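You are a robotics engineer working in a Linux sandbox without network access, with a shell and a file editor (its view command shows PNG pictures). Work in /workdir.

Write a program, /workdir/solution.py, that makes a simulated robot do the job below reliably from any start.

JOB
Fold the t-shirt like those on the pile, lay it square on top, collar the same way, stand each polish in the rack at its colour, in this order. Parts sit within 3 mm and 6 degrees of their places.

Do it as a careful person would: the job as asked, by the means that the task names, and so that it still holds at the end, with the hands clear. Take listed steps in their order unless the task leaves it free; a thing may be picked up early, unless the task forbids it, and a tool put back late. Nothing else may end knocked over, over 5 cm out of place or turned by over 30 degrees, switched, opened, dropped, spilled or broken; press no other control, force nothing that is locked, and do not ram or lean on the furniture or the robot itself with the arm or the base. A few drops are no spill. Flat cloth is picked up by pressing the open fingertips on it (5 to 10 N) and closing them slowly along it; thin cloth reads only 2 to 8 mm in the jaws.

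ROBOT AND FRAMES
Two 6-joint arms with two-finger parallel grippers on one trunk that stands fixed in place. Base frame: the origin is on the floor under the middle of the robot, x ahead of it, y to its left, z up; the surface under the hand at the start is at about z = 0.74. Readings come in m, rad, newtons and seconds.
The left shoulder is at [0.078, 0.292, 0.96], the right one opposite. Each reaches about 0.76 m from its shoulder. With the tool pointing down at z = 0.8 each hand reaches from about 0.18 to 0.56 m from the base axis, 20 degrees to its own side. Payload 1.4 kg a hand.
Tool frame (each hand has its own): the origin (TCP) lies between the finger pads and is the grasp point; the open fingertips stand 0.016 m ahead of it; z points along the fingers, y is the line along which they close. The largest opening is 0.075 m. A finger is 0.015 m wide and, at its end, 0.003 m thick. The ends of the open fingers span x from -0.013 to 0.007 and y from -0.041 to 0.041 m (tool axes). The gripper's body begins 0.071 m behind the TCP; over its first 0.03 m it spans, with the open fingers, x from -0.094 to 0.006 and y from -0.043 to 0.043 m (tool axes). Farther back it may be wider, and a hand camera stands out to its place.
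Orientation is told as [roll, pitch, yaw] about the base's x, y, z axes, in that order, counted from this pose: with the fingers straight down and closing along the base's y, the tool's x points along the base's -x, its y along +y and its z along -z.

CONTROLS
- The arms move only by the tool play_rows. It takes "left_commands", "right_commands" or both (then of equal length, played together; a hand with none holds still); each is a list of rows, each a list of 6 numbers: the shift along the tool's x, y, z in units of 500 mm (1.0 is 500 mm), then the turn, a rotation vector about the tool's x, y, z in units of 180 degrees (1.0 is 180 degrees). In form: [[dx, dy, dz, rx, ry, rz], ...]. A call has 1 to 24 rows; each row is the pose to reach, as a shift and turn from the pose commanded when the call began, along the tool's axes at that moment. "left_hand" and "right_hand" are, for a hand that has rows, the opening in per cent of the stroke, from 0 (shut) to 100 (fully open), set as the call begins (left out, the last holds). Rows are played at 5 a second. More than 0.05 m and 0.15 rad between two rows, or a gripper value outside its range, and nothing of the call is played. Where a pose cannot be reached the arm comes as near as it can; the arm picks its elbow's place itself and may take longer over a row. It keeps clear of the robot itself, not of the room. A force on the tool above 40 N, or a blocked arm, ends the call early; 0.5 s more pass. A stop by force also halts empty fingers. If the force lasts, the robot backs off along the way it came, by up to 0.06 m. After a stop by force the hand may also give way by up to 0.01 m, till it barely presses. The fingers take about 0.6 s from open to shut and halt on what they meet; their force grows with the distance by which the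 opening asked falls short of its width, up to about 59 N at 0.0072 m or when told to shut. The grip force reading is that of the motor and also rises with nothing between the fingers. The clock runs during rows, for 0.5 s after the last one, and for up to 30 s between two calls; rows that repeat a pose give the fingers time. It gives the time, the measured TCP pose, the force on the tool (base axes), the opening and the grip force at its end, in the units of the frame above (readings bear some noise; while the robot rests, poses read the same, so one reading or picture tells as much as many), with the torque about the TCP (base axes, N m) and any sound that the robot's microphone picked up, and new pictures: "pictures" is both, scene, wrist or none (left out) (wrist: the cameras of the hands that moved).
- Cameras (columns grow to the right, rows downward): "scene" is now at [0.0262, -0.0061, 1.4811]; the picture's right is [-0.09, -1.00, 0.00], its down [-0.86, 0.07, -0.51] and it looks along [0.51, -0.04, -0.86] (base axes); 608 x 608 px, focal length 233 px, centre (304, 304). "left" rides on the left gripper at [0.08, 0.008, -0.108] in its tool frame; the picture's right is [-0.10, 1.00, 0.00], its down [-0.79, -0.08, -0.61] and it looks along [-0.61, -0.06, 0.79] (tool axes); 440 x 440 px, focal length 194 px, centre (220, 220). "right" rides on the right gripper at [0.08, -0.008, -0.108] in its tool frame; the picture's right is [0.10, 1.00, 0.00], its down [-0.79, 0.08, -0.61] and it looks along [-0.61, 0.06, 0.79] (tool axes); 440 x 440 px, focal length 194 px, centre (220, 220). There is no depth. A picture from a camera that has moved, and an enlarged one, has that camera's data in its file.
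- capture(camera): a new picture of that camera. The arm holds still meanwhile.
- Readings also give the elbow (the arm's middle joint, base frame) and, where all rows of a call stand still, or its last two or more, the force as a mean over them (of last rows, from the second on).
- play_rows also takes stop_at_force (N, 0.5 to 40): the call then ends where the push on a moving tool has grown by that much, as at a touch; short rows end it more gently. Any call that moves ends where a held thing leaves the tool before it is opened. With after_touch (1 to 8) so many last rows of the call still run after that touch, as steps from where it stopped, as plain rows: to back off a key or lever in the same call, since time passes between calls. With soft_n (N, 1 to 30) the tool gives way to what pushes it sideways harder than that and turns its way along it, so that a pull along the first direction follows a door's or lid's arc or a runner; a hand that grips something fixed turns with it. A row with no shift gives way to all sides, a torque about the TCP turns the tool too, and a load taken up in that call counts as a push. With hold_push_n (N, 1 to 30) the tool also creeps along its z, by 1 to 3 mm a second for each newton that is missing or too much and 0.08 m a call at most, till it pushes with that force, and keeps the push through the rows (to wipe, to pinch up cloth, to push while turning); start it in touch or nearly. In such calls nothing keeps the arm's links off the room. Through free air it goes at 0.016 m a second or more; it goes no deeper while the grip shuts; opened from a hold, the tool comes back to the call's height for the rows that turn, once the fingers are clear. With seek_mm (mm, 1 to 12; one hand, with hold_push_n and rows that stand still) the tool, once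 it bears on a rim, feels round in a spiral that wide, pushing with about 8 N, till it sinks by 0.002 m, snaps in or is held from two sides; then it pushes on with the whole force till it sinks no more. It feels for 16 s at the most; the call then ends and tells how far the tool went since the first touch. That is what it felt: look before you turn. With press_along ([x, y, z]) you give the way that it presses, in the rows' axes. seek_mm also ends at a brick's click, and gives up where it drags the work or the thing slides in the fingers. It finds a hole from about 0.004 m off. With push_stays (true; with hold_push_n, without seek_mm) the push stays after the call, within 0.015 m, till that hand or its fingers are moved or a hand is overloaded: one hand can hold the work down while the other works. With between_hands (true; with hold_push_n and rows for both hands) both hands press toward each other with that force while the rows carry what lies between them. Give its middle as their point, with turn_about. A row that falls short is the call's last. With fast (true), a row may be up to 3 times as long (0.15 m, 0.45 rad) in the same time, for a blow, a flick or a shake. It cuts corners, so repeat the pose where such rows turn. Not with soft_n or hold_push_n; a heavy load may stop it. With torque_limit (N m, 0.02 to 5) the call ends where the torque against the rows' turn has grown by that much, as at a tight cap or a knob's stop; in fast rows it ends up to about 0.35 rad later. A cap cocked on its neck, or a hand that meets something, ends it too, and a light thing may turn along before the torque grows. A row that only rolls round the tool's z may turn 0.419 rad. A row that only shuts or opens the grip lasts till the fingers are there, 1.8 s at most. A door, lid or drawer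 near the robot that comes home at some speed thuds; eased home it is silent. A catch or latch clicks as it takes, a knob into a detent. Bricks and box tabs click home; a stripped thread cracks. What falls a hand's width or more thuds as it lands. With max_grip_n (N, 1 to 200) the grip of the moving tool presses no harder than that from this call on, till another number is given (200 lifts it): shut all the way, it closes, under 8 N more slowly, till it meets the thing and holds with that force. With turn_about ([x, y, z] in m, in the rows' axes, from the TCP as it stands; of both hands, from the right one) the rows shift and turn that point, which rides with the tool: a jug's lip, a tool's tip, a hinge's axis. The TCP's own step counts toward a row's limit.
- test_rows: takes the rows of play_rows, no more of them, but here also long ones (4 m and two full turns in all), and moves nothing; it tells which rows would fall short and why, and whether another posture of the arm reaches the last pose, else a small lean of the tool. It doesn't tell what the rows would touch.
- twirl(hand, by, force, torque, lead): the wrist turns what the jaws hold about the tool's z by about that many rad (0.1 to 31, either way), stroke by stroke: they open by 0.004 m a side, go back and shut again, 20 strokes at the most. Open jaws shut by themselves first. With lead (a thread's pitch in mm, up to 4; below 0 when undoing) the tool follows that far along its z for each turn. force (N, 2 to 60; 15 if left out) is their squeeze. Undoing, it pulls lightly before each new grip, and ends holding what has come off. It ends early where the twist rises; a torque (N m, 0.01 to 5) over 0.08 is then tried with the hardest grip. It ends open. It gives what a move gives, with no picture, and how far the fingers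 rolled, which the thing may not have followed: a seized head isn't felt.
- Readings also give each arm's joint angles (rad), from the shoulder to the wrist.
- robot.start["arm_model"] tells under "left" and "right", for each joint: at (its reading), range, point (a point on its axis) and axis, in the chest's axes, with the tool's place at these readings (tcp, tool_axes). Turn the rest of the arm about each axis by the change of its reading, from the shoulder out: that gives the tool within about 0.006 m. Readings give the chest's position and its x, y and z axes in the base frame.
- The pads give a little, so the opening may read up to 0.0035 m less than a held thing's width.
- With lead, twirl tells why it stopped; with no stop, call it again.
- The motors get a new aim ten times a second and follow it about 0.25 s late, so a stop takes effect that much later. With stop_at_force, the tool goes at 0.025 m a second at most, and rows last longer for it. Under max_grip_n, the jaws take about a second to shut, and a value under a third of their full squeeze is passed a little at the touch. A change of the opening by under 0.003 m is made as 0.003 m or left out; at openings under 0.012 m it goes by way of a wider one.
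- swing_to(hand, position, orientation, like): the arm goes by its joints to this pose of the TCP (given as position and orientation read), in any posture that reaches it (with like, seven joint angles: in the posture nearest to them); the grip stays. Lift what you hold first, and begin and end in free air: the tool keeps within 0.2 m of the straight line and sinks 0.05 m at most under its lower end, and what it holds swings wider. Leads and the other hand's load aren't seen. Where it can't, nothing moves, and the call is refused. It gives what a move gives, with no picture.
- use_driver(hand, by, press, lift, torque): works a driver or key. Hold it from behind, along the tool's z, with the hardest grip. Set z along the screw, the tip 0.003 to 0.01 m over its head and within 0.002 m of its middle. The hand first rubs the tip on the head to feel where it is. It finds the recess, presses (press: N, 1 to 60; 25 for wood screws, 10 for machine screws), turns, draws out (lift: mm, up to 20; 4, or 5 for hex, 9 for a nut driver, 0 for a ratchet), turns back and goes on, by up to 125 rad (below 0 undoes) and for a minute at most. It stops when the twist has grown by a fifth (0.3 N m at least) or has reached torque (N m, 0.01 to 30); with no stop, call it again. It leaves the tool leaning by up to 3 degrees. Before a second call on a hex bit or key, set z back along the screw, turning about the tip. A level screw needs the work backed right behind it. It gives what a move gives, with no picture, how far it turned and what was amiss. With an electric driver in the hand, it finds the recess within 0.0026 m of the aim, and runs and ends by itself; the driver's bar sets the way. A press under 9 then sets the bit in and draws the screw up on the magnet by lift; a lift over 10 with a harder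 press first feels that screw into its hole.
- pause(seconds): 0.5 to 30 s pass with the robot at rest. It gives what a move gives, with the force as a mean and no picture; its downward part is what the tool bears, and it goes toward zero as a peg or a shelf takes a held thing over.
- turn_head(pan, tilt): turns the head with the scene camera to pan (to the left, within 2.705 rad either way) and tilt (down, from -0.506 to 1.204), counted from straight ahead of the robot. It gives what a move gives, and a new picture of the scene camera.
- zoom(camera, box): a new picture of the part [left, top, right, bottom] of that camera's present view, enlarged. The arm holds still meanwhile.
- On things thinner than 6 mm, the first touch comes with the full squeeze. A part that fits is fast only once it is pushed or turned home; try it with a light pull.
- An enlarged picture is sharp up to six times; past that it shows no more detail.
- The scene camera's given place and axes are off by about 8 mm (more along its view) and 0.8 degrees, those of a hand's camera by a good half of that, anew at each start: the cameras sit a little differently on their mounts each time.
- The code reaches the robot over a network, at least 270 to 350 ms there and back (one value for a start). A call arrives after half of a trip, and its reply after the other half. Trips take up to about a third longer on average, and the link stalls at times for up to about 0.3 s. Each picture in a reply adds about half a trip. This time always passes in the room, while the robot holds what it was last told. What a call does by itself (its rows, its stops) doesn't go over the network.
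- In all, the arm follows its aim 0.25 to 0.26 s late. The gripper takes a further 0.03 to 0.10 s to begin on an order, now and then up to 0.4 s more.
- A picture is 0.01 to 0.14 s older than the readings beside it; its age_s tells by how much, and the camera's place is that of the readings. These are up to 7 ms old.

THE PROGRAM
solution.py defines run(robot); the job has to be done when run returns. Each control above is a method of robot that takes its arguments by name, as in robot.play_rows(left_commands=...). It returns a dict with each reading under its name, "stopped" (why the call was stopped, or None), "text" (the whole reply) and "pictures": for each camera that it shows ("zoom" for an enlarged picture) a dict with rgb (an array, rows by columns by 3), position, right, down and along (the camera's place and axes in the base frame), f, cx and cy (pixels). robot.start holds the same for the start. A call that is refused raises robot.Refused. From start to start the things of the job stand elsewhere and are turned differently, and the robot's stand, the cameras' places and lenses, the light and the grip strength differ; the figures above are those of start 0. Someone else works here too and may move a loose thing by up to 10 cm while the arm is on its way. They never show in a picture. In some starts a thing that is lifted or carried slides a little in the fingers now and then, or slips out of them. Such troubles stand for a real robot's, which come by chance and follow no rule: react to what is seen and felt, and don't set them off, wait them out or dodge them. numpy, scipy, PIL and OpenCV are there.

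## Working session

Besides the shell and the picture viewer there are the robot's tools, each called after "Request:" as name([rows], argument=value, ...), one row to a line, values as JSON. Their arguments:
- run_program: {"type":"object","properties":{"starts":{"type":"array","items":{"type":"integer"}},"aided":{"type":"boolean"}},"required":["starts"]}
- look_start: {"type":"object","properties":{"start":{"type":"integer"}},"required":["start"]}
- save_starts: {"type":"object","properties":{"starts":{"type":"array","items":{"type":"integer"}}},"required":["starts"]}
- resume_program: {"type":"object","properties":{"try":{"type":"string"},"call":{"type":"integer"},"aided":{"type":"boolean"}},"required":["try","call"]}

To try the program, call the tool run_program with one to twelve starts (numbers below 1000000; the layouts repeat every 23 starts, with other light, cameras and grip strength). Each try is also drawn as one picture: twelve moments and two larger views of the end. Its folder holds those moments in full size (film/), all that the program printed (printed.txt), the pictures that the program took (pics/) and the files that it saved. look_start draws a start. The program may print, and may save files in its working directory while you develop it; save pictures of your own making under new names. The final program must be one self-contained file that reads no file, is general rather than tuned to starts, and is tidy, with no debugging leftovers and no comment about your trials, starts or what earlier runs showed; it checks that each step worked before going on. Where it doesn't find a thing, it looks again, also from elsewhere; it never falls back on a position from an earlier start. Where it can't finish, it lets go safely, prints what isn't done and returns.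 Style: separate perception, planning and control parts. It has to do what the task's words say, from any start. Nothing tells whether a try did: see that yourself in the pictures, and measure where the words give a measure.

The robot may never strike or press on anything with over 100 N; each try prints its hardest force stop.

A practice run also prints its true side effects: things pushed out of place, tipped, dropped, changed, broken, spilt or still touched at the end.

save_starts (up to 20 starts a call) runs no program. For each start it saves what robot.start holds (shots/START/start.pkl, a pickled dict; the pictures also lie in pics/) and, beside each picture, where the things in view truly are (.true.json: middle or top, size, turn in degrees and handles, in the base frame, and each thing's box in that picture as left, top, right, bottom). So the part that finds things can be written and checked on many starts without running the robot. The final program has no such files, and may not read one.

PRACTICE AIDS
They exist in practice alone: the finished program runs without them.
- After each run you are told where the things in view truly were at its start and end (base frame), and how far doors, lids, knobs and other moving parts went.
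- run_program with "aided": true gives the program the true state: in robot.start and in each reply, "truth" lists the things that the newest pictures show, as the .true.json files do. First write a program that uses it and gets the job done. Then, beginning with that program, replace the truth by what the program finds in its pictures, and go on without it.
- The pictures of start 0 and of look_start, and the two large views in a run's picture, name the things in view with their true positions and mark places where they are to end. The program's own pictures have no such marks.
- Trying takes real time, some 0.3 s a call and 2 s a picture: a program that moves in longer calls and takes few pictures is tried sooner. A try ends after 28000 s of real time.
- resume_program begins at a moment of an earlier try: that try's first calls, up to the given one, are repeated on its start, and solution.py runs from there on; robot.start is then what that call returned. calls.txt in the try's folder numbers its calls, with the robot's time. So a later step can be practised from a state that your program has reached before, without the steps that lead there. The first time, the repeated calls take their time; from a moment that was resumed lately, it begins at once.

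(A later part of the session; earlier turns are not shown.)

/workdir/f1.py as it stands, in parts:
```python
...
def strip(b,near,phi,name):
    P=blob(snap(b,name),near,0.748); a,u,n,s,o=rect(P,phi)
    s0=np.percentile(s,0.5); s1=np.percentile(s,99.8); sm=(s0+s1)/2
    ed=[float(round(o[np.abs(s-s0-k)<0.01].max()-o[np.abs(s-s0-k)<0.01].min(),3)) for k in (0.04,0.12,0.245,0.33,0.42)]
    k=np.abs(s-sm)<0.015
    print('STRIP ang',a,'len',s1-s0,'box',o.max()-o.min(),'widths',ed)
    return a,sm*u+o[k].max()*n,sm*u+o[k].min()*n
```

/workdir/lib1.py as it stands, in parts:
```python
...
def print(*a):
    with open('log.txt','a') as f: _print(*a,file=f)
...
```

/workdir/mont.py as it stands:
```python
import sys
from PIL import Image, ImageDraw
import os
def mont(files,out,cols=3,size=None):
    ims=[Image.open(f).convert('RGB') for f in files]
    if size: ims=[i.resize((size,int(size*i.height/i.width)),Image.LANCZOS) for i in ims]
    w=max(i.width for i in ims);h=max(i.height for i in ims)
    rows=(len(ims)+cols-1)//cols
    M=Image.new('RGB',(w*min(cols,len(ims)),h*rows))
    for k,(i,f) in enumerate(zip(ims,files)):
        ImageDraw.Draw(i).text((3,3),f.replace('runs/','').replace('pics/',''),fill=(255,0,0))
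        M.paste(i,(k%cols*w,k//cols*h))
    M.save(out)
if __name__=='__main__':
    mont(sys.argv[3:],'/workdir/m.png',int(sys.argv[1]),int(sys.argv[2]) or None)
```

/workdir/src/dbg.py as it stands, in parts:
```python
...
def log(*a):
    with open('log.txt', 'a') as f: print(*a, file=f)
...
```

```bash
cd /workdir; S="0 1 2 4 5 7 9 11 12 13 14 15"; python3 mont.py 4 380 $(for s in $S; do echo runs/023_start$s/a_half.png; done); cp m.png m0.png; python3 mont.py 4 380 $(ls runs/023_start*/c_laid.png); for s in $S; do grep -hE "^(V|CAL|HALF)" runs/023_start$s/log.txt | cut -c1-170; done
```

```text
V 0 {} 8 False
CAL left 0.7636103151862464 [ 0.  -0.  -0.2 -5.4 -0.9 -0.8] [-23.   8.  -1.  25.   2.  -2.  -3.  -1.  -5.   0.]
CAL right 0.8237762237762237 [-0.3 -0.3  0.   2.5  0.8 -2.4] [10.  1. -4. 18. -1.  4. -2. -2. -5. -2.]
HALF F(0.5183,-0.0557,72.6) 0.9108175039291382 0.26089283207626746
V 1 {'RAMP': 0.19} 6 True
CAL left 0.8516605166051661 [-0.2 -0.5 -0.3 -1.8  2.   4.1] [-11.  -4.  -4.  20.  -1.   1.  -1.   0.  -3.   0.]
CAL right 0.8344039971448965 [-0.1 -0.   0.3 -0.   0.8  1.3] [ 0. -2.  2. 21.  2.  2. -4. -1. -4. -0.]
HALF F(0.5067,-0.0643,71.4) 0.986819863319397 0.25480065661651435
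V 2 {'RAMP': 0.222} 11 False
CAL left 0.8096632503660323 [-0.4 -0.1 -0.2 -2.9 -0.3 -1.7] [-9.  8. -3. 23.  1. -2. -2. -0. -5.  0.]
CAL right 0.880085653104925 [ 0.5 -0.2 -0.3 -4.2 -0.2  2.7] [-21.  -5.   3.  24.  -3.  -1.  -3.  -0.  -6.   1.]
HALF F(0.6738,-0.0450,48.8) 0.533237099647522 0.19737464593068596
V 3 {'OVERSHOOT': 0.02} 8 True
CAL left 0.7879448075526507 [ 0.2 -0.2 -0.   0.7 -0.6 -1.5] [-1.  5. -9. 17.  3.  1.  0. -0. -4. -0.]
CAL right 0.8161816891412349 [-0.3 -0.2 -0.1 -1.   1.2  0.4] [-4. -2.  1. 22. -0. -4. -3.  3. -8.  1.]
HALF F(0.5214,-0.0658,73.0) 0.9427419304847717 0.2627091238460459
V 4 {'BULGE': 0.02} 6 False
CAL left 0.7811634349030471 [ 0.6  0.2  0.2  2.8 -2.5 -3.5] [11. 10. -6. 20.  1.  2. -0. -3. -2. -1.]
CAL right 0.728134110787172 [ 0.1  0.1  0.   1.7 -0.7 -1.3] [ 5.  1.  0. 22. -2. -2. -2.  2. -6.  1.]
HALF F(0.5076,-0.0608,73.0) 0.9886887073516846 0.2456671457246019
V 5 {'BULGE': -0.015} 11 True
CAL left 0.7707281903388609 [ 0.1 -0.  -0.1 -0.3 -0.9  2.9] [-5.  4. -0. 22.  2.  2. -4. -2. -4. -0.]
CAL right 0.8090225563909774 [-0.1 -0.2 -0.  -0.9  0.3  5.4] [-7. -3.  2. 19.  4. -3. -4.  2. -1.  2.]
HALF F(0.5027,-0.0623,72.9) 0.9876980781555176 0.24888790531551
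V 6 {'END': (0.105, 0.025)} 8 False
CAL left 0.7859174964438123 [-0.6 -0.4 -0.1 -0.2  0.2 -1.1] [ 2.  4. -4. 18. -0.  5. -1. -4. -3. -2.]
CAL right 0.7881773399014779 [ 0.5 -0.  -0.1 -0.5 -0.3  1.7] [-1. -4.  2. 21.  5. -0. -5.  1. -3.  0.]
HALF F(0.7108,-0.0553,-2.5) 0.7351155877113342 0.17322764623700912
V 7 {'OVERSHOOT': 0.02, 'BULGE': 0.02, 'LEAN': 35} 6 True
CAL left 0.8161083392729864 [ 0.2 -0.1  0.1  0.3 -0.8 -0.5] [-2.  5. -3. 21. -1.  4. -2. -4. -5. -1.]
CAL right 0.8689801699716714 [-0.8  0.1  0.   4.1  0.6  1.7] [15.  2. -0. 20.  1.  1. -4. -2. -5. -0.]
HALF F(0.5063,-0.0644,73.7) 0.9822500944137573 0.25301730306173476
V 8 {'OPENING': 0.06} 11 False
CAL left 0.7852112676056338 [ 0.1 -0.2 -0.1 -2.  -0.1  1.2] [-14.   2.  -0.  21.   1.   2.  -6.  -3.  -7.  -1.]
CAL right 0.8245363766048502 [ 0.3  0.   0.   0.1 -2.5  0. ] [-2.  6. -1. 21.  7. -1. -2.  1. -4.  0.]
HALF F(0.5171,-0.0612,71.4) 0.8491617441177368 0.24756274207956178
V 9 {'TOE_IN': 10, 'RAMP': 0.19, 'OVERSHOOT': 0.02} 8 True
CAL left 0.777027027027027 [-0.3 -0.  -0.  -1.2 -0.2 -0.9] [-4.  8. -4. 20.  5.  0. -2. -3. -1. -0.]
CAL right 0.7966472303206997 [-0.2 -0.3 -0.1  0.3  1.  -1.8] [-1. -2. -4. 19. -2. -3. -1. -0. -3.  1.]
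HALF F(0.5134,-0.0623,71.5) 0.9826062321662903 0.25840082706779216
V 10 {'TAUT': 0.008} 6 False
CAL left 0.8176795580110497 [-0.6 -0.3 -0.   1.6  0.6  0.3] [10.  4. -2. 20. -2.  3. -2. -3. -4. -1.]
CAL right 0.7446958981612447 [-0.1  0.1  0.2  2.1 -0.3  0.2] [ 4. -2.  1. 20.  4. -3. -4.  1. -2.  1.]
HALF F(0.6518,-0.0395,129.6) 0.5348228812217712 0.1658402344025838
V 11 {'TAUT': -0.003, 'END': (0.08, 0.015)} 11 True
CAL left 0.7953257790368272 [ 0.8  0.2  0.2  2.4 -2.9  2.1] [ 6.  9. -2. 22. -2.  2. -5. -1. -6. -0.]
CAL right 0.776551724137931 [-0.6  0.   0.3  2.8  0.5  2.2] [11.  2.  1. 20.  0. -0. -5.  1. -7.  1.]
HALF F(0.5050,-0.0627,69.8) 0.9946296811103821 0.24234577995463116
```

View /workdir/m0.png

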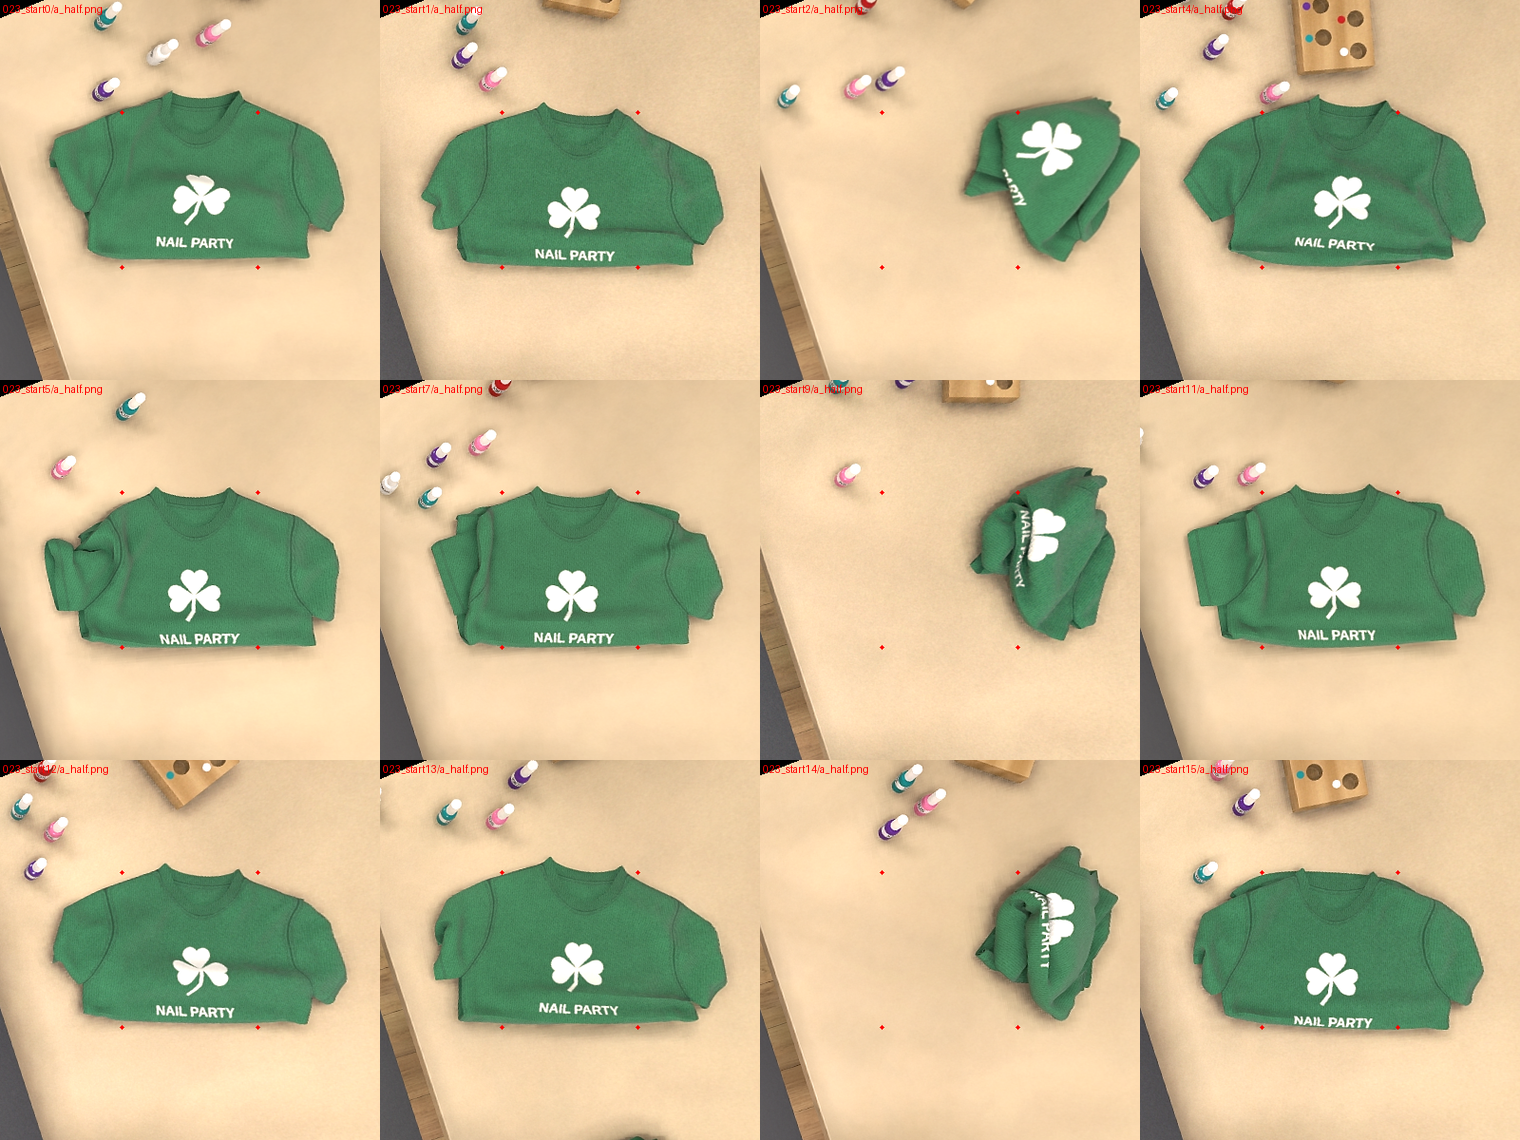

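View /workdir/m.png

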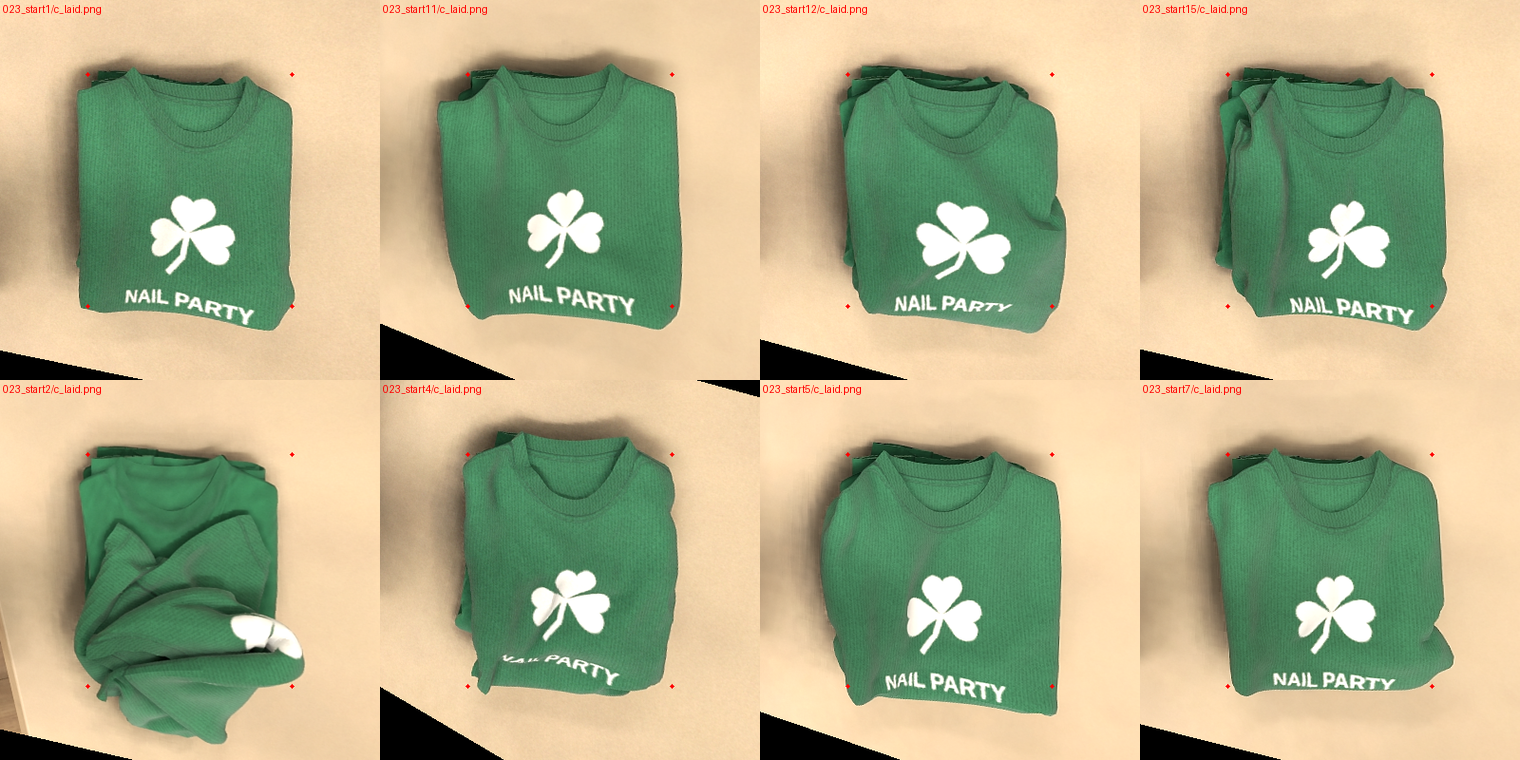

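```bash
cd /workdir; S="0 1 2 4 5 7 9 11 12 13 14 15"; for s in $S; do echo "== $s"; awk '/HALF/{exit} /PRESSED|gather:|fold_in_half/{print}' runs/023_start$s/log.txt | grep -v "r[0-9]* p" | cut -c1-135 | awk '!/l2 p|l4 p|l24 p/' ; done
```

```text
== 0
  65.2 gather:914 l8 p [0.506 0.009 0.746] err [ 25 -12  40] rot [-3 -6  0] F [ 1  0 10] gap 49.9 0 
PRESSED {'left': array([-3.,  2.,  4.]), 'right': array([-5., -4., -3.])}
  71.0 gather:918 l1 p [0.502 0.01  0.741] err [ 21 -11  35] rot [-2 -5  0] F [-2  0  9] gap 1.9 59 
  83.8 fold_in_half:930 l17 p [ 0.33  -0.111  0.754] err [1 1 2] rot [0 0 0] F [-5  8  1] gap 1.9 59 
== 1
  64.9 gather:914 l7 p [0.454 0.008 0.74 ] err [ 7 -4 19] rot [-1 -2  0] F [-3  3  5] gap 50.0 0 
PRESSED {'left': array([-5.,  1., -2.]), 'right': array([-3., -1.,  1.])}
  69.7 gather:917 l1 p [0.453 0.008 0.74 ] err [ 6 -4 19] rot [ 0 -1  0] F [ 1 -2  6] gap 6.5 5 
  70.8 gather:918 l1 p [0.453 0.008 0.74 ] err [ 6 -4 19] rot [-1 -2  0] F [ 3 -3  6] gap 2.9 56 
  78.1 fold_in_half:928 l3 p [0.408 0.119 1.038] err [ 4 -2 -2] rot [ 0 -1 -1] F [-4  1 -3] gap 2.9 56 
  83.6 fold_in_half:930 l17 p [ 0.331 -0.111  0.755] err [2 0 3] rot [0 0 0] F [-9 13  2] gap 2.9 56 
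== 2
  65.5 gather:914 l8 p [0.504 0.01  0.741] err [ 30 -15  46] rot [-3 -7  0] F [ 0  1 11] gap 49.8 0 
PRESSED {'left': array([-6.,  3., -1.]), 'right': array([-4., -2.,  1.])}
  71.4 gather:918 l1 p [0.49  0.011 0.736] err [ 17 -14  42] rot [-2 -4  0] F [-3  1 12] gap 0.0 39 
  84.3 fold_in_half:930 l17 p [ 0.33  -0.108  0.754] err [1 3 2] rot [0 0 0] F [-4  5  0] gap 0.0 39 
== 4
  62.8 gather:914 l7 p [ 0.453 -0.043  0.738] err [ 15 -12  29] rot [-2 -3  0] F [-1  1  7] gap 50.0 0 
PRESSED {'left': array([-6.,  1., -4.]), 'right': array([-3., -0.,  0.])}
  67.1 gather:917 l1 p [ 0.446 -0.041  0.735] err [  8 -11  26] rot [-2 -2  0] F [-3  1  7] gap 2.4 9 
  68.7 gather:918 l1 p [ 0.447 -0.041  0.735] err [  8 -11  27] rot [-2 -2  0] F [ 0 -3  8] gap 1.8 58 
  76.2 fold_in_half:928 l5 p [0.407 0.12  1.039] err [ 3 -1 -1] rot [0 0 0] F [ 8 -3  5] gap 1.8 58 
  81.6 fold_in_half:930 l17 p [ 0.331 -0.112  0.757] err [ 2 -1  5] rot [0 0 0] F [ 6 -8  0] gap 1.8 58 
== 5
  65.1 gather:914 l7 p [0.455 0.008 0.737] err [ 6 -4 16] rot [-1 -2  0] F [-2  2  5] gap 49.9 0 
PRESSED {'left': array([-3.,  1., -5.]), 'right': array([-3., -1., -1.])}
  70.9 gather:918 l1 p [0.454 0.007 0.737] err [ 5 -4 16] rot [-1 -1  0] F [-2  2  4] gap 4.3 15 
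  78.4 fold_in_half:928 l3 p [0.408 0.119 1.037] err [ 4 -2 -3] rot [ 0  0 -1] F [ 4 -3  3] gap 4.0 13 
  83.8 fold_in_half:930 l17 p [ 0.331 -0.111  0.754] err [3 1 2] rot [0 0 0] F [-8 12  0] gap 4.0 13 
== 7
  64.8 gather:914 l7 p [0.454 0.007 0.741] err [ 16 -10  38] rot [-2 -4  0] F [ 2 -2 11] gap 49.9 0 
PRESSED {'left': array([-5.,  0., -1.]), 'right': array([-3., -2.,  1.])}
  69.5 gather:917 l1 p [0.449 0.008 0.74 ] err [12 -9 37] rot [-1 -3  0] F [ 0  0 12] gap 4.7 8 
  71.1 gather:918 l1 p [0.449 0.008 0.74 ] err [12 -9 37] rot [-1 -3  0] F [ 1 -2 11] gap 3.6 50 
  84.0 fold_in_half:930 l17 p [ 0.33  -0.111  0.754] err [1 0 2] rot [ 0  0 -1] F [-6  8  1] gap 3.6 50 
== 9
  66.9 gather:914 l7 p [0.506 0.005 0.744] err [ 21 -12  36] rot [-2 -5  0] F [ 2 -2 10] gap 49.8 0 
PRESSED {'left': array([-2., -2.,  2.]), 'right': array([-3., -2.,  0.])}
  72.9 gather:918 l1 p [0.496 0.008 0.739] err [ 12 -10  31] rot [-1 -3  0] F [-1  0  9] gap 0.0 42 
  86.4 fold_in_half:930 l17 p [ 0.332 -0.112  0.756] err [ 3 -1  4] rot [0 0 0] F [-2  2  0] gap 0.0 42 
== 11
  67.0 gather:914 l7 p [0.456 0.007 0.74 ] err [ 9 -5 20] rot [-1 -2  0] F [ 6 -6  7] gap 49.9 0 
PRESSED {'left': array([-2.,  0., -2.]), 'right': array([-1., -0., -1.])}
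  71.6 gather:917 l1 p [0.452 0.008 0.74 ] err [ 4 -4 20] rot [-1 -2  0] F [ 2 -3  6] gap 4.7 11 
  73.3 gather:918 l1 p [0.452 0.008 0.74 ] err [ 5 -4 20] rot [-1 -2  0] F [ 2 -2  6] gap 3.4 58 
  80.8 fold_in_half:928 l3 p [0.407 0.117 1.036] err [ 3 -4 -4] rot [ 0  0 -1] F [-7  4 -7] gap 3.4 58 
  86.4 fold_in_half:930 l17 p [ 0.332 -0.111  0.757] err [3 0 6] rot [ 0 -1  0] F [-2  2  0] gap 3.4 58 
== 12
  64.6 gather:914 l8 p [0.454 0.009 0.742] err [18 -9 39] rot [-2 -4  0] F [ 0  0 12] gap 50.0 0 
PRESSED {'left': array([-5.,  2., -0.]), 'right': array([-5., -2., -4.])}
  70.4 gather:918 l1 p [0.448 0.01  0.741] err [13 -8 39] rot [-1 -3  0] F [-2  2 12] gap 3.2 51 
  83.5 fold_in_half:930 l17 p [ 0.331 -0.111  0.754] err [3 0 2] rot [0 0 0] F [  8 -12   0] gap 3.2 51 
== 13
  64.2 gather:914 l7 p [0.504 0.059 0.738] err [14 -5 27] rot [-1 -3  0] F [-3  1  8] gap 50.0 0 
PRESSED {'left': array([-6.,  1., -4.]), 'right': array([-4., -2., -4.])}
  68.7 gather:917 l1 p [0.498 0.06  0.736] err [ 8 -4 25] rot [ 0 -2  0] F [0 0 9] gap 4.4 10 
  70.2 gather:918 l1 p [0.498 0.06  0.736] err [ 8 -4 26] rot [-1 -2  0] F [ 2 -2  8] gap 2.9 58 
  83.1 fold_in_half:930 l17 p [ 0.331 -0.111  0.754] err [3 0 2] rot [0 0 0] F [-7 12  0] gap 2.7 58 
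== 14
  64.4 gather:914 l7 p [0.505 0.006 0.744] err [13 -8 27] rot [-2 -3  0] F [-3  2  7] gap 50.2 0 
PRESSED {'left': array([-3., -1.,  2.]), 'right': array([-2., -2., -1.])}
  70.2 gather:918 l1 p [0.499 0.009 0.741] err [ 7 -6 24] rot [-1 -2  0] F [-4  2  7] gap 0.0 44 
  83.4 fold_in_half:930 l17 p [ 0.329 -0.111  0.753] err [0 0 1] rot [0 0 0] F [-6 11  2] gap 0.0 44 
== 15
  63.8 gather:914 l8 p [0.455 0.005 0.739] err [ 16 -10  37] rot [-2 -4  0] F [ 2  0 11] gap 49.9 0 
PRESSED {'left': array([-3., -2., -3.]), 'right': array([-3., -3., -2.])}
  68.4 gather:917 l1 p [0.452 0.006 0.738] err [13 -9 36] rot [-1 -3  0] F [-2  3 10] gap 6.7 6 
  69.9 gather:918 l1 p [0.452 0.006 0.738] err [13 -9 36] rot [-1 -3  0] F [-3  2 10] gap 6.7 6 
  82.9 fold_in_half:930 l17 p [ 0.329 -0.111  0.755] err [1 1 3] rot [0 0 0] F [-8 12  1] gap 2.9 58 
```

```bash
cd /workdir; cat > pl.py <<'EOF'
import sys,re,ast
for d in sys.argv[1:]:
    print('==',d); L=open(d+'/log.txt').read().split('\n'); T=[]
    for i,l in enumerate(L):
        if l.startswith('   truth') and 'folded' in l:
            t=ast.literal_eval(l[9:]); T.append((t['centre'][2],t['centre'][0],t['centre'][1],t['yaw']+90))
        elif l.startswith('PLAN'):
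            j=i; s=l
            while not re.search(r'\]\] \[.*\]',s): j+=1; s+=L[j]
            n=re.findall(r'-?\d+\.\d*',s); print(f'  {float(n[1]):.0f}/{float(n[2]):.0f}/{float(n[3]):.3f} {n[-3:]}'.replace("'",''),end=' '); T=[]
        elif l.startswith('TOUCH'): print('t',l[6:],end=' ')
        elif l.startswith('PILE'):
            n=re.findall(r'F\(([^)]*)\)',l); print('exp',n[-1],'got',n[0] if len(n)>1 else None,l.split()[-1][:4],'T',[t[1:] for t in sorted(T)[::-1]]); T=[]
        elif 'TEXT' in l: print('\n     ',l[:230].strip())
        elif 'fold_onto_pile' in l and ' l2 ' in l: print('  LOADED')
        elif l.startswith('   truth'): pass
        elif 'push' in l or 'gather' in l: T=[]
EOF
python3 pl.py runs/023_start{0,1,4,12,13}
```

```text
== runs/023_start0
exp 0.4500,-0.5600,0.0 got 0.4715,-0.5698,5.6 0.96 T [(0.472, -0.57, 5.0), (0.472, -0.57, 5.0), (0.473, -0.563, 3.0), (0.473, -0.563, 3.0)]
  1/40/0.184 [0., 35.9457, 0.0605] t 4.4 exp 0.4389,-0.4658,29.2 got 0.4491,-0.4850,26.8 0.96 T [(0.45, -0.486, 27.0), (0.454, -0.495, 20.0)]
  1/18/0.100 [0., 37.2403, 0.0606] t 1.0 exp 0.3909,-0.4042,44.8 got 0.4035,-0.4136,40.6 0.96 T [(0.405, -0.415, 41.0), (0.413, -0.428, 32.0)]
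  1/4/0.016 [0., 36.9096, 0.0576] t -1.0 exp 0.3923,-0.4016,45.1 got 0.3773,-0.3977,49.5 0.96 T [(0.379, -0.399, 50.0), (0.388, -0.411, 41.0)]
  3/-6/0.015 [0., 38.4769, 0.0652] 
      TEXT ["right hand out of reach, approached as far as the arm can: row 16 (row 16: the arm would meet the robot's body; short by 0.032 m and 0.0 rad)"]

      TEXT ["right hand out of reach, approached as far as the arm can: row 3 (row 3: the arm would meet the robot's body; short by 0.027 m and 0.0 rad)"]

      TEXT ["right hand out of reach, approached as far as the arm can: row 3 (row 3: the arm would meet the robot's body; short by 0.028 m and 0.0 rad)"]
== runs/023_start1
exp 0.4500,-0.5600,0.0 got 0.4261,-0.5688,-12.2 0.96 T [(0.425, -0.569, -12.0), (0.425, -0.569, -12.0), (0.423, -0.569, -15.0), (0.423, -0.569, -15.0)]
  1/52/0.165 [0., 41.6715, 0.0666] t 2.3 exp 0.3922,-0.4163,37.2 got 0.4008,-0.4210,32.4 0.96 T [(0.4, -0.423, 33.0), (0.403, -0.429, 25.0)]
  2/18/0.031 [0., 31.5746, 0.0999] t 0.3 exp 0.3777,-0.4414,50.4 got 0.3786,-0.4308,41.1 0.96 T [(0.379, -0.433, 41.0), (0.382, -0.438, 34.0)]
  0/38/0.090 [0., 37.9003, 0.0897] t 2.0 exp 0.4234,-0.3531,79.0 got 0.4420,-0.3534,60.9 0.97 T [(0.443, -0.357, 61.0), (0.445, -0.359, 54.0)]
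  1/18/0.030 [1., 18.0858, 0.0303] t 1.4 exp 0.4135,-0.3430,79.0 got 0.4202,-0.3378,72.6 0.97 T [(0.422, -0.341, 73.0), (0.426, -0.342, 66.0)]
  2/6/0.012 [2., 6.3695, 0.0123] t 2.9 exp 0.4172,-0.3498,79.0 got 0.4176,-0.3417,74.3 0.97 T [(0.419, -0.345, 74.0), (0.424, -0.346, 67.0)]
  2/5/0.009 [2., 4.7162, 0.0094] t 2.5 exp 0.4154,-0.3508,79.0 got 0.4163,-0.3438,75.1 0.97 T [(0.418, -0.347, 75.0), (0.424, -0.348, 68.0)]
  2/4/0.008 [2., 3.9078, 0.0081] t 1.9 exp 0.4145,-0.3517,79.0 got 0.4150,-0.3455,76.0 0.97 T [(0.417, -0.349, 76.0), (0.423, -0.349, 69.0)]
  2/3/0.007 [2., 3.0296, 0.0068] t 2.2 exp 0.4136,-0.3521,79.0 got 0.4146,-0.3459,76.2 0.97 T [(0.417, -0.35, 76.0), (0.423, -0.35, 69.0)]
  2/3/0.006 [2., 2.8092, 0.0064] t 1.6 exp 0.4133,-0.3522,79.0 got 0.4145,-0.3464,76.3 0.97 T [(0.416, -0.35, 77.0), (0.423, -0.35, 69.0)]
  LOADED
  2/-36/0.060 [3., -52.484, 0.1768] t 0.5 exp 0.3831,-0.3973,40.3 got 0.4033,-0.3983,55.6 0.99 T [(0.403, -0.402, 55.0), (0.406, -0.4, 50.0)]
  3/-68/0.104 [3., -0.2309, 0.0757] 
      TEXT ['stops so far: 1, the hardest at 40 N', 'stopped in row 3 (right hand): the force on the tool passed its limit at 40 N (the readings are from after the stop); the commanded pose is now the measured one']
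t 5.5 
      TEXT ['stops so far: 1, the hardest at 40 N']

      TEXT ['stops so far: 1, the hardest at 40 N']

      TEXT ['stops so far: 1, the hardest at 40 N']
exp 0.4419,-0.4948,-11.9 got 0.4656,-0.4844,7.5 0.94 T [(0.452, -0.485, 5.0), (0.458, -0.466, 7.0)]
  1/-32/0.066 [3., 11.8115, 0.1578] 
      TEXT ['stops so far: 1, the hardest at 40 N']

      TEXT ['stops so far: 1, the hardest at 40 N']
t 0.8 
      TEXT ['stops so far: 1, the hardest at 40 N']

      TEXT ['stops so far: 1, the hardest at 40 N']

      TEXT ['stops so far: 1, the hardest at 40 N']
exp 0.4751,-0.4188,-24.0 got 0.4811,-0.4231,-16.0 0.87 T [(0.462, -0.425, -21.0), (0.469, -0.431, -16.0)]
  3/-15/0.060 [3., 0.8327, 0.0315] 
      TEXT ['stops so far: 1, the hardest at 40 N']

      TEXT ['stops so far: 1, the hardest at 40 N']
t 0.0 
      TEXT ['stops so far: 1, the hardest at 40 N']

      TEXT ['stops so far: 1, the hardest at 40 N']

      TEXT ['stops so far: 1, the hardest at 40 N']
exp 0.4572,-0.4781,-31.0 got 0.4698,-0.4573,-33.2 0.83 T [(0.448, -0.454, -40.0), (0.454, -0.454, -34.0)]
  3/19/0.120 [3., 19.1971, 0.1196] 
      TEXT ['stops so far: 1, the hardest at 40 N']

      TEXT ['stops so far: 1, the hardest at 40 N']
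t -0.2 
      TEXT ['stops so far: 1, the hardest at 40 N']

      TEXT ['stops so far: 1, the hardest at 40 N']

      TEXT ['stops so far: 1, the hardest at 40 N']
exp 0.4220,-0.5670,-14.0 got 0.4285,-0.5558,-16.1 0.88 T [(0.41, -0.552, -22.0), (0.418, -0.552, -19.0)]
  3/2/0.013 [3., 2.1411, 0.0132] 
      TEXT ['stops so far: 1, the hardest at 40 N']

      TEXT ['stops so far: 1, the hardest at 40 N']
t 0.7 
      TEXT ['stops so far: 1, the hardest at 40 N']

      TEXT ['stops so far: 1, the hardest at 40 N']

      TEXT ['stops so far: 1, the hardest at 40 N']
exp 0.4251,-0.5685,-14.0 got 0.4266,-0.5606,-15.7 0.88 T [(0.409, -0.557, -22.0), (0.416, -0.557, -19.0)]
  3/2/0.008 [3., 1.7375, 0.008] 
      TEXT ['stops so far: 1, the hardest at 40 N']

      TEXT ['stops so far: 2, the hardest at 40 N', 'stopped in row 3 (right hand): the force on the tool passed its limit at 40 N (the readings are from after the stop); the commanded pose is now the measured one']
t 1.5 
      TEXT ['stops so far: 2, the hardest at 40 N']

      TEXT ['stops so far: 2, the hardest at 40 N']

      TEXT ['stops so far: 2, the hardest at 40 N']
exp 0.4245,-0.5684,-14.0 got 0.4264,-0.5612,-15.7 0.88 T [(0.408, -0.557, -22.0), (0.416, -0.557, -19.0)]
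  3/2/0.007 [3., 1.7756, 0.0074] 
      TEXT ['stops so far: 2, the hardest at 40 N']

      TEXT ['stops so far: 2, the hardest at 40 N']
t 0.5 
      TEXT ['stops so far: 2, the hardest at 40 N']

      TEXT ['stops so far: 2, the hardest at 40 N']

      TEXT ['stops so far: 2, the hardest at 40 N']
exp 0.4245,-0.5684,-14.0 got 0.4257,-0.5620,-15.7 0.88 T [(0.408, -0.558, -22.0), (0.415, -0.558, -18.0)]
  3/2/0.006 [3., 1.7136, 0.0065] 
      TEXT ['stops so far: 2, the hardest at 40 N']

      TEXT ['stops so far: 2, the hardest at 40 N']
t 0.7 
      TEXT ['stops so far: 2, the hardest at 40 N']

      TEXT ['stops so far: 2, the hardest at 40 N']

      TEXT ['stops so far: 2, the hardest at 40 N']
exp 0.4241,-0.5683,-14.0 got 0.4256,-0.5621,-15.4 0.88 T [(0.408, -0.558, -22.0), (0.415, -0.558, -18.0)]
== runs/023_start4
exp 0.4500,-0.5600,0.0 got 0.4313,-0.6151,-14.5 0.96 T [(0.432, -0.616, -15.0), (0.432, -0.616, -15.0), (0.43, -0.614, -17.0), (0.43, -0.614, -17.0)]
  1/54/0.212 [0., 42.4911, 0.0667] t 6.4 exp 0.4329,-0.5046,12.9 got 0.4354,-0.5199,10.9 0.96 T [(0.437, -0.521, 11.0), (0.44, -0.527, 3.0)]
  1/28/0.121 [0., 42.5971, 0.0694] t 4.3 exp 0.3840,-0.4105,39.4 got 0.3960,-0.4174,34.1 0.96 T [(0.398, -0.419, 34.0), (0.407, -0.433, 23.0)]
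  2/14/0.022 [0., 34.3851, 0.0902] t 0.9 exp 0.3796,-0.4316,47.6 got 0.3780,-0.4262,40.8 0.96 T [(0.38, -0.427, 41.0), (0.39, -0.441, 30.0)]
  0/38/0.086 [0., 38.1874, 0.086] t 3.3 exp 0.4211,-0.3518,79.0 got 0.4236,-0.3501,71.0 0.97 T [(0.427, -0.352, 71.0), (0.437, -0.357, 60.0)]
  1/8/0.015 [1., 8.0431, 0.0146] t 0.9 exp 0.4095,-0.3463,79.0 got 0.3984,-0.3426,77.2 0.97 T [(0.402, -0.344, 77.0), (0.415, -0.348, 66.0)]
  2/30/0.060 [0., -1.225, 0.1008] 
      TEXT ['stops so far: 1, the hardest at 40 N', 'stopped in row 3 (right hand): the force on the tool passed its limit at 40 N (the readings are from after the stop); the commanded pose is now the measured one']
t 2.5 
      TEXT ['stops so far: 1, the hardest at 40 N']

      TEXT ['stops so far: 1, the hardest at 40 N']

      TEXT ['stops so far: 1, the hardest at 40 N']

      TEXT ['stops so far: 1, the hardest at 40 N']
exp 0.4007,-0.4025,107.2 got 0.3858,-0.4024,96.4 0.97 T [(0.39, -0.404, 96.0), (0.409, -0.402, 85.0)]
  3/15/0.030 [0., -23.4308, 0.0678] 
      TEXT ['stops so far: 1, the hardest at 40 N']

      TEXT ['stops so far: 1, the hardest at 40 N']
t 5.1 
      TEXT ['stops so far: 1, the hardest at 40 N']

      TEXT ['stops so far: 1, the hardest at 40 N']

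      TEXT ['stops so far: 1, the hardest at 40 N']
exp 0.4149,-0.3952,111.4 got 0.3994,-0.3987,105.9 0.97 T [(0.404, -0.4, 106.0), (0.413, -0.4, 88.0)]
  2/-28/0.046 [0., 4.6039, 0.0964] 
      TEXT ['stops so far: 1, the hardest at 40 N']

      TEXT ['stops so far: 1, the hardest at 40 N']

      TEXT ['stops so far: 1, the hardest at 40 N']
t 0.9 
      TEXT ['stops so far: 1, the hardest at 40 N']

      TEXT ['stops so far: 1, the hardest at 40 N']

      TEXT ['stops so far: 1, the hardest at 40 N']
exp 0.4008,-0.4448,77.4 got 0.4126,-0.4400,91.5 0.97 T [(0.416, -0.441, 92.0), (0.43, -0.437, 77.0)]
  0/-7/0.090 [0., -6.5453, 0.0902] 
      TEXT ['stops so far: 1, the hardest at 40 N']

      TEXT ['stops so far: 1, the hardest at 40 N']
t 2.7 
      TEXT ['stops so far: 1, the hardest at 40 N']

      TEXT ['stops so far: 1, the hardest at 40 N']

      TEXT ['stops so far: 1, the hardest at 40 N']
exp 0.4153,-0.3499,85.0 got 0.4032,-0.3551,94.5 0.97 T [(0.407, -0.356, 95.0), (0.419, -0.354, 82.0)]

      TEXT ['stops so far: 1, the hardest at 40 N']

      TEXT ['stops so far: 1, the hardest at 40 N']

      TEXT ['stops so far: 1, the hardest at 40 N']

      TEXT ['stops so far: 1, the hardest at 40 N']

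      TEXT ['stops so far: 1, the hardest at 40 N']

      TEXT ['stops so far: 1, the hardest at 40 N']
  LOADED

      TEXT ['stops so far: 1, the hardest at 40 N']
  LOADED

      TEXT ['stops so far: 1, the hardest at 40 N']

      TEXT ['stops so far: 1, the hardest at 40 N']

      TEXT ['stops so far: 1, the hardest at 40 N']

      TEXT ['stops so far: 1, the hardest at 40 N']

      TEXT ['stops so far: 1, the hardest at 40 N']

      TEXT ['stops so far: 1, the hardest at 40 N']
  2/-48/0.077 [3., -60.9638, 0.1953] 
      TEXT ['stops so far: 1, the hardest at 40 N']

      TEXT ['stops so far: 1, the hardest at 40 N']

      TEXT ['stops so far: 1, the hardest at 40 N']
t 1.0 
      TEXT ['stops so far: 1, the hardest at 40 N']

      TEXT ['stops so far: 1, the hardest at 40 N']

      TEXT ['stops so far: 1, the hardest at 40 N']
exp 0.3775,-0.4274,46.5 got 0.4021,-0.4327,62.6 0.98 T [(0.399, -0.435, 63.0), (0.405, -0.432, 53.0)]
  2/-16/0.028 [3., -60.6033, 0.1663] 
      TEXT ['stops so far: 1, the hardest at 40 N']

      TEXT ['stops so far: 2, the hardest at 40 N', 'stopped in row 3 (right hand): the force on the tool passed its limit at 40 N (the readings are from after the stop); the commanded pose is now the measured one']
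t 1.3 
      TEXT ['stops so far: 2, the hardest at 40 N']

      TEXT ['stops so far: 2, the hardest at 40 N']

      TEXT ['stops so far: 2, the hardest at 40 N']
exp 0.3860,-0.4551,46.1 got 0.4010,-0.4542,53.4 0.97 T [(0.396, -0.457, 54.0), (0.403, -0.455, 43.0)]
  3/-68/0.124 [3., -0.4196, 0.0459] 
      TEXT ['stops so far: 2, the hardest at 40 N']

      TEXT ['stops so far: 2, the hardest at 40 N']
t 3.4 
      TEXT ['stops so far: 2, the hardest at 40 N']

      TEXT ['stops so far: 2, the hardest at 40 N']

      TEXT ['stops so far: 2, the hardest at 40 N']
exp 0.4427,-0.5706,-14.1 got 0.4718,-0.5601,2.2 0.83 T [(0.447, -0.557, -1.0), (0.453, -0.552, -5.0)]
  1/-30/0.060 [3., 13.2725, 0.0463] 
      TEXT ['stops so far: 2, the hardest at 40 N']

      TEXT ['stops so far: 2, the hardest at 40 N']
t 4.9 
      TEXT ['stops so far: 2, the hardest at 40 N']

      TEXT ['stops so far: 2, the hardest at 40 N']

      TEXT ['stops so far: 2, the hardest at 40 N']
exp 0.4851,-0.5016,-27.8 got 0.4884,-0.5075,-25.1 0.78 T [(0.457, -0.5, -25.0), (0.462, -0.506, -23.0)]
  3/-15/0.060 [3., 1.5929, 0.0229] 
      TEXT ['stops so far: 2, the hardest at 40 N']

      TEXT ['stops so far: 2, the hardest at 40 N']
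t 0.0 
      TEXT ['stops so far: 2, the hardest at 40 N']

      TEXT ['stops so far: 2, the hardest at 40 N']

      TEXT ['stops so far: 2, the hardest at 40 N']
exp 0.4561,-0.5580,-40.1 got 0.4724,-0.5420,-37.4 0.77 T [(0.44, -0.528, -39.0), (0.446, -0.531, -35.0)]
  3/21/0.084 [3., 21.1142, 0.0838] 
      TEXT ['stops so far: 2, the hardest at 40 N']

      TEXT ['stops so far: 2, the hardest at 40 N']
t 0.4 
      TEXT ['stops so far: 2, the hardest at 40 N']

      TEXT ['stops so far: 2, the hardest at 40 N']

      TEXT ['stops so far: 2, the hardest at 40 N']
exp 0.4346,-0.6168,-16.3 got 0.4403,-0.6014,-17.7 0.79 T [(0.412, -0.591, -22.0), (0.42, -0.595, -20.0)]
  3/1/0.016 [3., 1.3875, 0.0158] 
      TEXT ['stops so far: 2, the hardest at 40 N']

      TEXT ['stops so far: 2, the hardest at 40 N']
t 0.4 
      TEXT ['stops so far: 2, the hardest at 40 N']

      TEXT ['stops so far: 2, the hardest at 40 N']

      TEXT ['stops so far: 2, the hardest at 40 N']
exp 0.4357,-0.6164,-16.3 got 0.4388,-0.6043,-17.4 0.79 T [(0.411, -0.595, -23.0), (0.418, -0.598, -20.0)]
  3/1/0.013 [3., 1.0664, 0.0125] 
      TEXT ['stops so far: 2, the hardest at 40 N']

      TEXT ['stops so far: 2, the hardest at 40 N']
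t 0.8 
      TEXT ['stops so far: 2, the hardest at 40 N']

      TEXT ['stops so far: 2, the hardest at 40 N']

      TEXT ['stops so far: 2, the hardest at 40 N']
exp 0.4351,-0.6163,-16.3 got 0.4382,-0.6055,-17.4 0.79 T [(0.41, -0.596, -23.0), (0.418, -0.599, -20.0)]
  3/1/0.011 [3., 1.0634, 0.0113] 
      TEXT ['stops so far: 2, the hardest at 40 N']

      TEXT ['stops so far: 2, the hardest at 40 N']
t 0.7 
      TEXT ['stops so far: 2, the hardest at 40 N']

      TEXT ['stops so far: 2, the hardest at 40 N']

      TEXT ['stops so far: 2, the hardest at 40 N']
exp 0.4350,-0.6162,-16.3 got 0.4376,-0.6081,-18.5 0.79 T [(0.41, -0.597, -23.0), (0.417, -0.601, -21.0)]
== runs/023_start12
exp 0.4500,-0.5600,0.0 got 0.4026,-0.5605,2.7 0.96 T [(0.402, -0.561, 2.0), (0.402, -0.561, 2.0), (0.399, -0.556, 0.0), (0.399, -0.556, 0.0)]
  1/24/0.143 [0., 55.3458, 0.0886] t 3.3 exp 0.3663,-0.4220,26.7 got 0.3771,-0.4389,24.0 0.96 T [(0.377, -0.44, 24.0), (0.382, -0.446, 15.0)]
  1/3/0.021 [0., 55.0182, 0.086] t -0.1 exp 0.3681,-0.4200,27.0 got 0.3599,-0.4192,31.9 0.96 T [(0.36, -0.421, 32.0), (0.365, -0.432, 23.0)]
  0/47/0.090 [0., 47.1131, 0.0899] t 1.0 exp 0.4109,-0.3451,79.0 got 0.4401,-0.3429,55.3 0.97 T [(0.441, -0.346, 56.0), (0.449, -0.352, 47.0)]
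  2/0/0.078 [0., 26.6525, 0.0614] t -0.5 exp 0.3957,-0.4072,55.3 got 0.4070,-0.4016,59.2 0.96 T [(0.408, -0.404, 59.0), (0.418, -0.406, 53.0)]
  0/20/0.052 [0., 19.7896, 0.0521] t -0.3 exp 0.4256,-0.3529,79.0 got 0.4346,-0.3593,76.0 0.97 T [(0.436, -0.363, 76.0), (0.451, -0.361, 70.0)]
  1/3/0.018 [1., 2.9892, 0.0182] t -0.4 exp 0.4168,-0.3554,79.0 got 0.4223,-0.3591,80.1 0.97 T [(0.424, -0.362, 80.0), (0.441, -0.36, 74.0)]
  LOADED
  LOADED
  2/-56/0.085 [3., -21.9493, 0.1377] t -1.5 
      TEXT ["right hand out of reach, approached as far as the arm can: row 1 (row 1: the arm can't take that pose from this posture; short by 0.007 m and 0.0 rad)"]
exp 0.3701,-0.4267,24.6 got 0.3524,-0.4717,36.6 0.95 T [(0.346, -0.477, 32.0), (0.382, -0.458, 36.0)]
  3/-30/0.097 [0., -3.9397, 0.0146] t 2.4 exp 0.3880,-0.5617,6.6 got 0.3972,-0.5430,9.1 0.83 T [(0.377, -0.544, 0.0), (0.419, -0.526, 9.0)]
  3/-5/0.018 [3., -4.6002, 0.0181] t -0.4 exp 0.3993,-0.5609,4.5 got 0.4020,-0.5556,1.9 0.81 T [(0.378, -0.556, -8.0), (0.421, -0.549, 1.0)]
== runs/023_start13
exp 0.4500,-0.5600,0.0 got 0.4349,-0.4881,3.6 0.96 T [(0.434, -0.488, 4.0), (0.434, -0.488, 4.0), (0.433, -0.483, 1.0), (0.433, -0.483, 1.0)]
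  1/44/0.096 [0., 34.9108, 0.0566] t -0.8 exp 0.3937,-0.4011,47.1 got 0.4014,-0.3963,40.7 0.96 T [(0.401, -0.398, 41.0), (0.406, -0.407, 32.0)]
  2/8/0.013 [0., 33.7711, 0.0608] t -2.7 exp 0.3924,-0.4051,48.2 got 0.3958,-0.3998,42.7 0.96 T [(0.396, -0.402, 43.0), (0.401, -0.41, 34.0)]
  0/36/0.058 [0., 36.3132, 0.0581] t -1.2 exp 0.4241,-0.3491,79.0 got 0.4360,-0.3433,66.3 0.97 T [(0.437, -0.347, 67.0), (0.441, -0.352, 57.0)]
  1/10/0.017 [2., 5.1686, 0.0121] t -1.2 exp 0.4202,-0.3381,76.8 got 0.4205,-0.3338,73.6 0.97 T [(0.422, -0.337, 74.0), (0.428, -0.341, 64.0)]
  2/5/0.016 [2., 5.4313, 0.0163] t -0.2 exp 0.4167,-0.3497,79.0 got 0.4185,-0.3391,74.8 0.97 T [(0.42, -0.343, 75.0), (0.427, -0.346, 66.0)]
  2/4/0.011 [2., 4.1684, 0.0107] t -2.2 exp 0.4161,-0.3496,79.0 got 0.4174,-0.3412,75.5 0.97 T [(0.419, -0.345, 76.0), (0.426, -0.348, 66.0)]
  2/3/0.009 [2., 3.4663, 0.0085] t -2.8 exp 0.4155,-0.3494,79.0 got 0.4169,-0.3420,75.9 0.97 T [(0.419, -0.345, 76.0), (0.426, -0.349, 67.0)]
  2/3/0.008 [2., 3.134, 0.0076] t -2.7 exp 0.4153,-0.3494,79.0 got 0.4168,-0.3423,75.9 0.97 T [(0.419, -0.346, 76.0), (0.426, -0.349, 67.0)]
  2/3/0.007 [2., 3.1202, 0.0073] t -2.9 exp 0.4152,-0.3494,79.0 got 0.4167,-0.3427,76.0 0.97 T [(0.418, -0.346, 76.0), (0.426, -0.35, 67.0)]
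  LOADED
```

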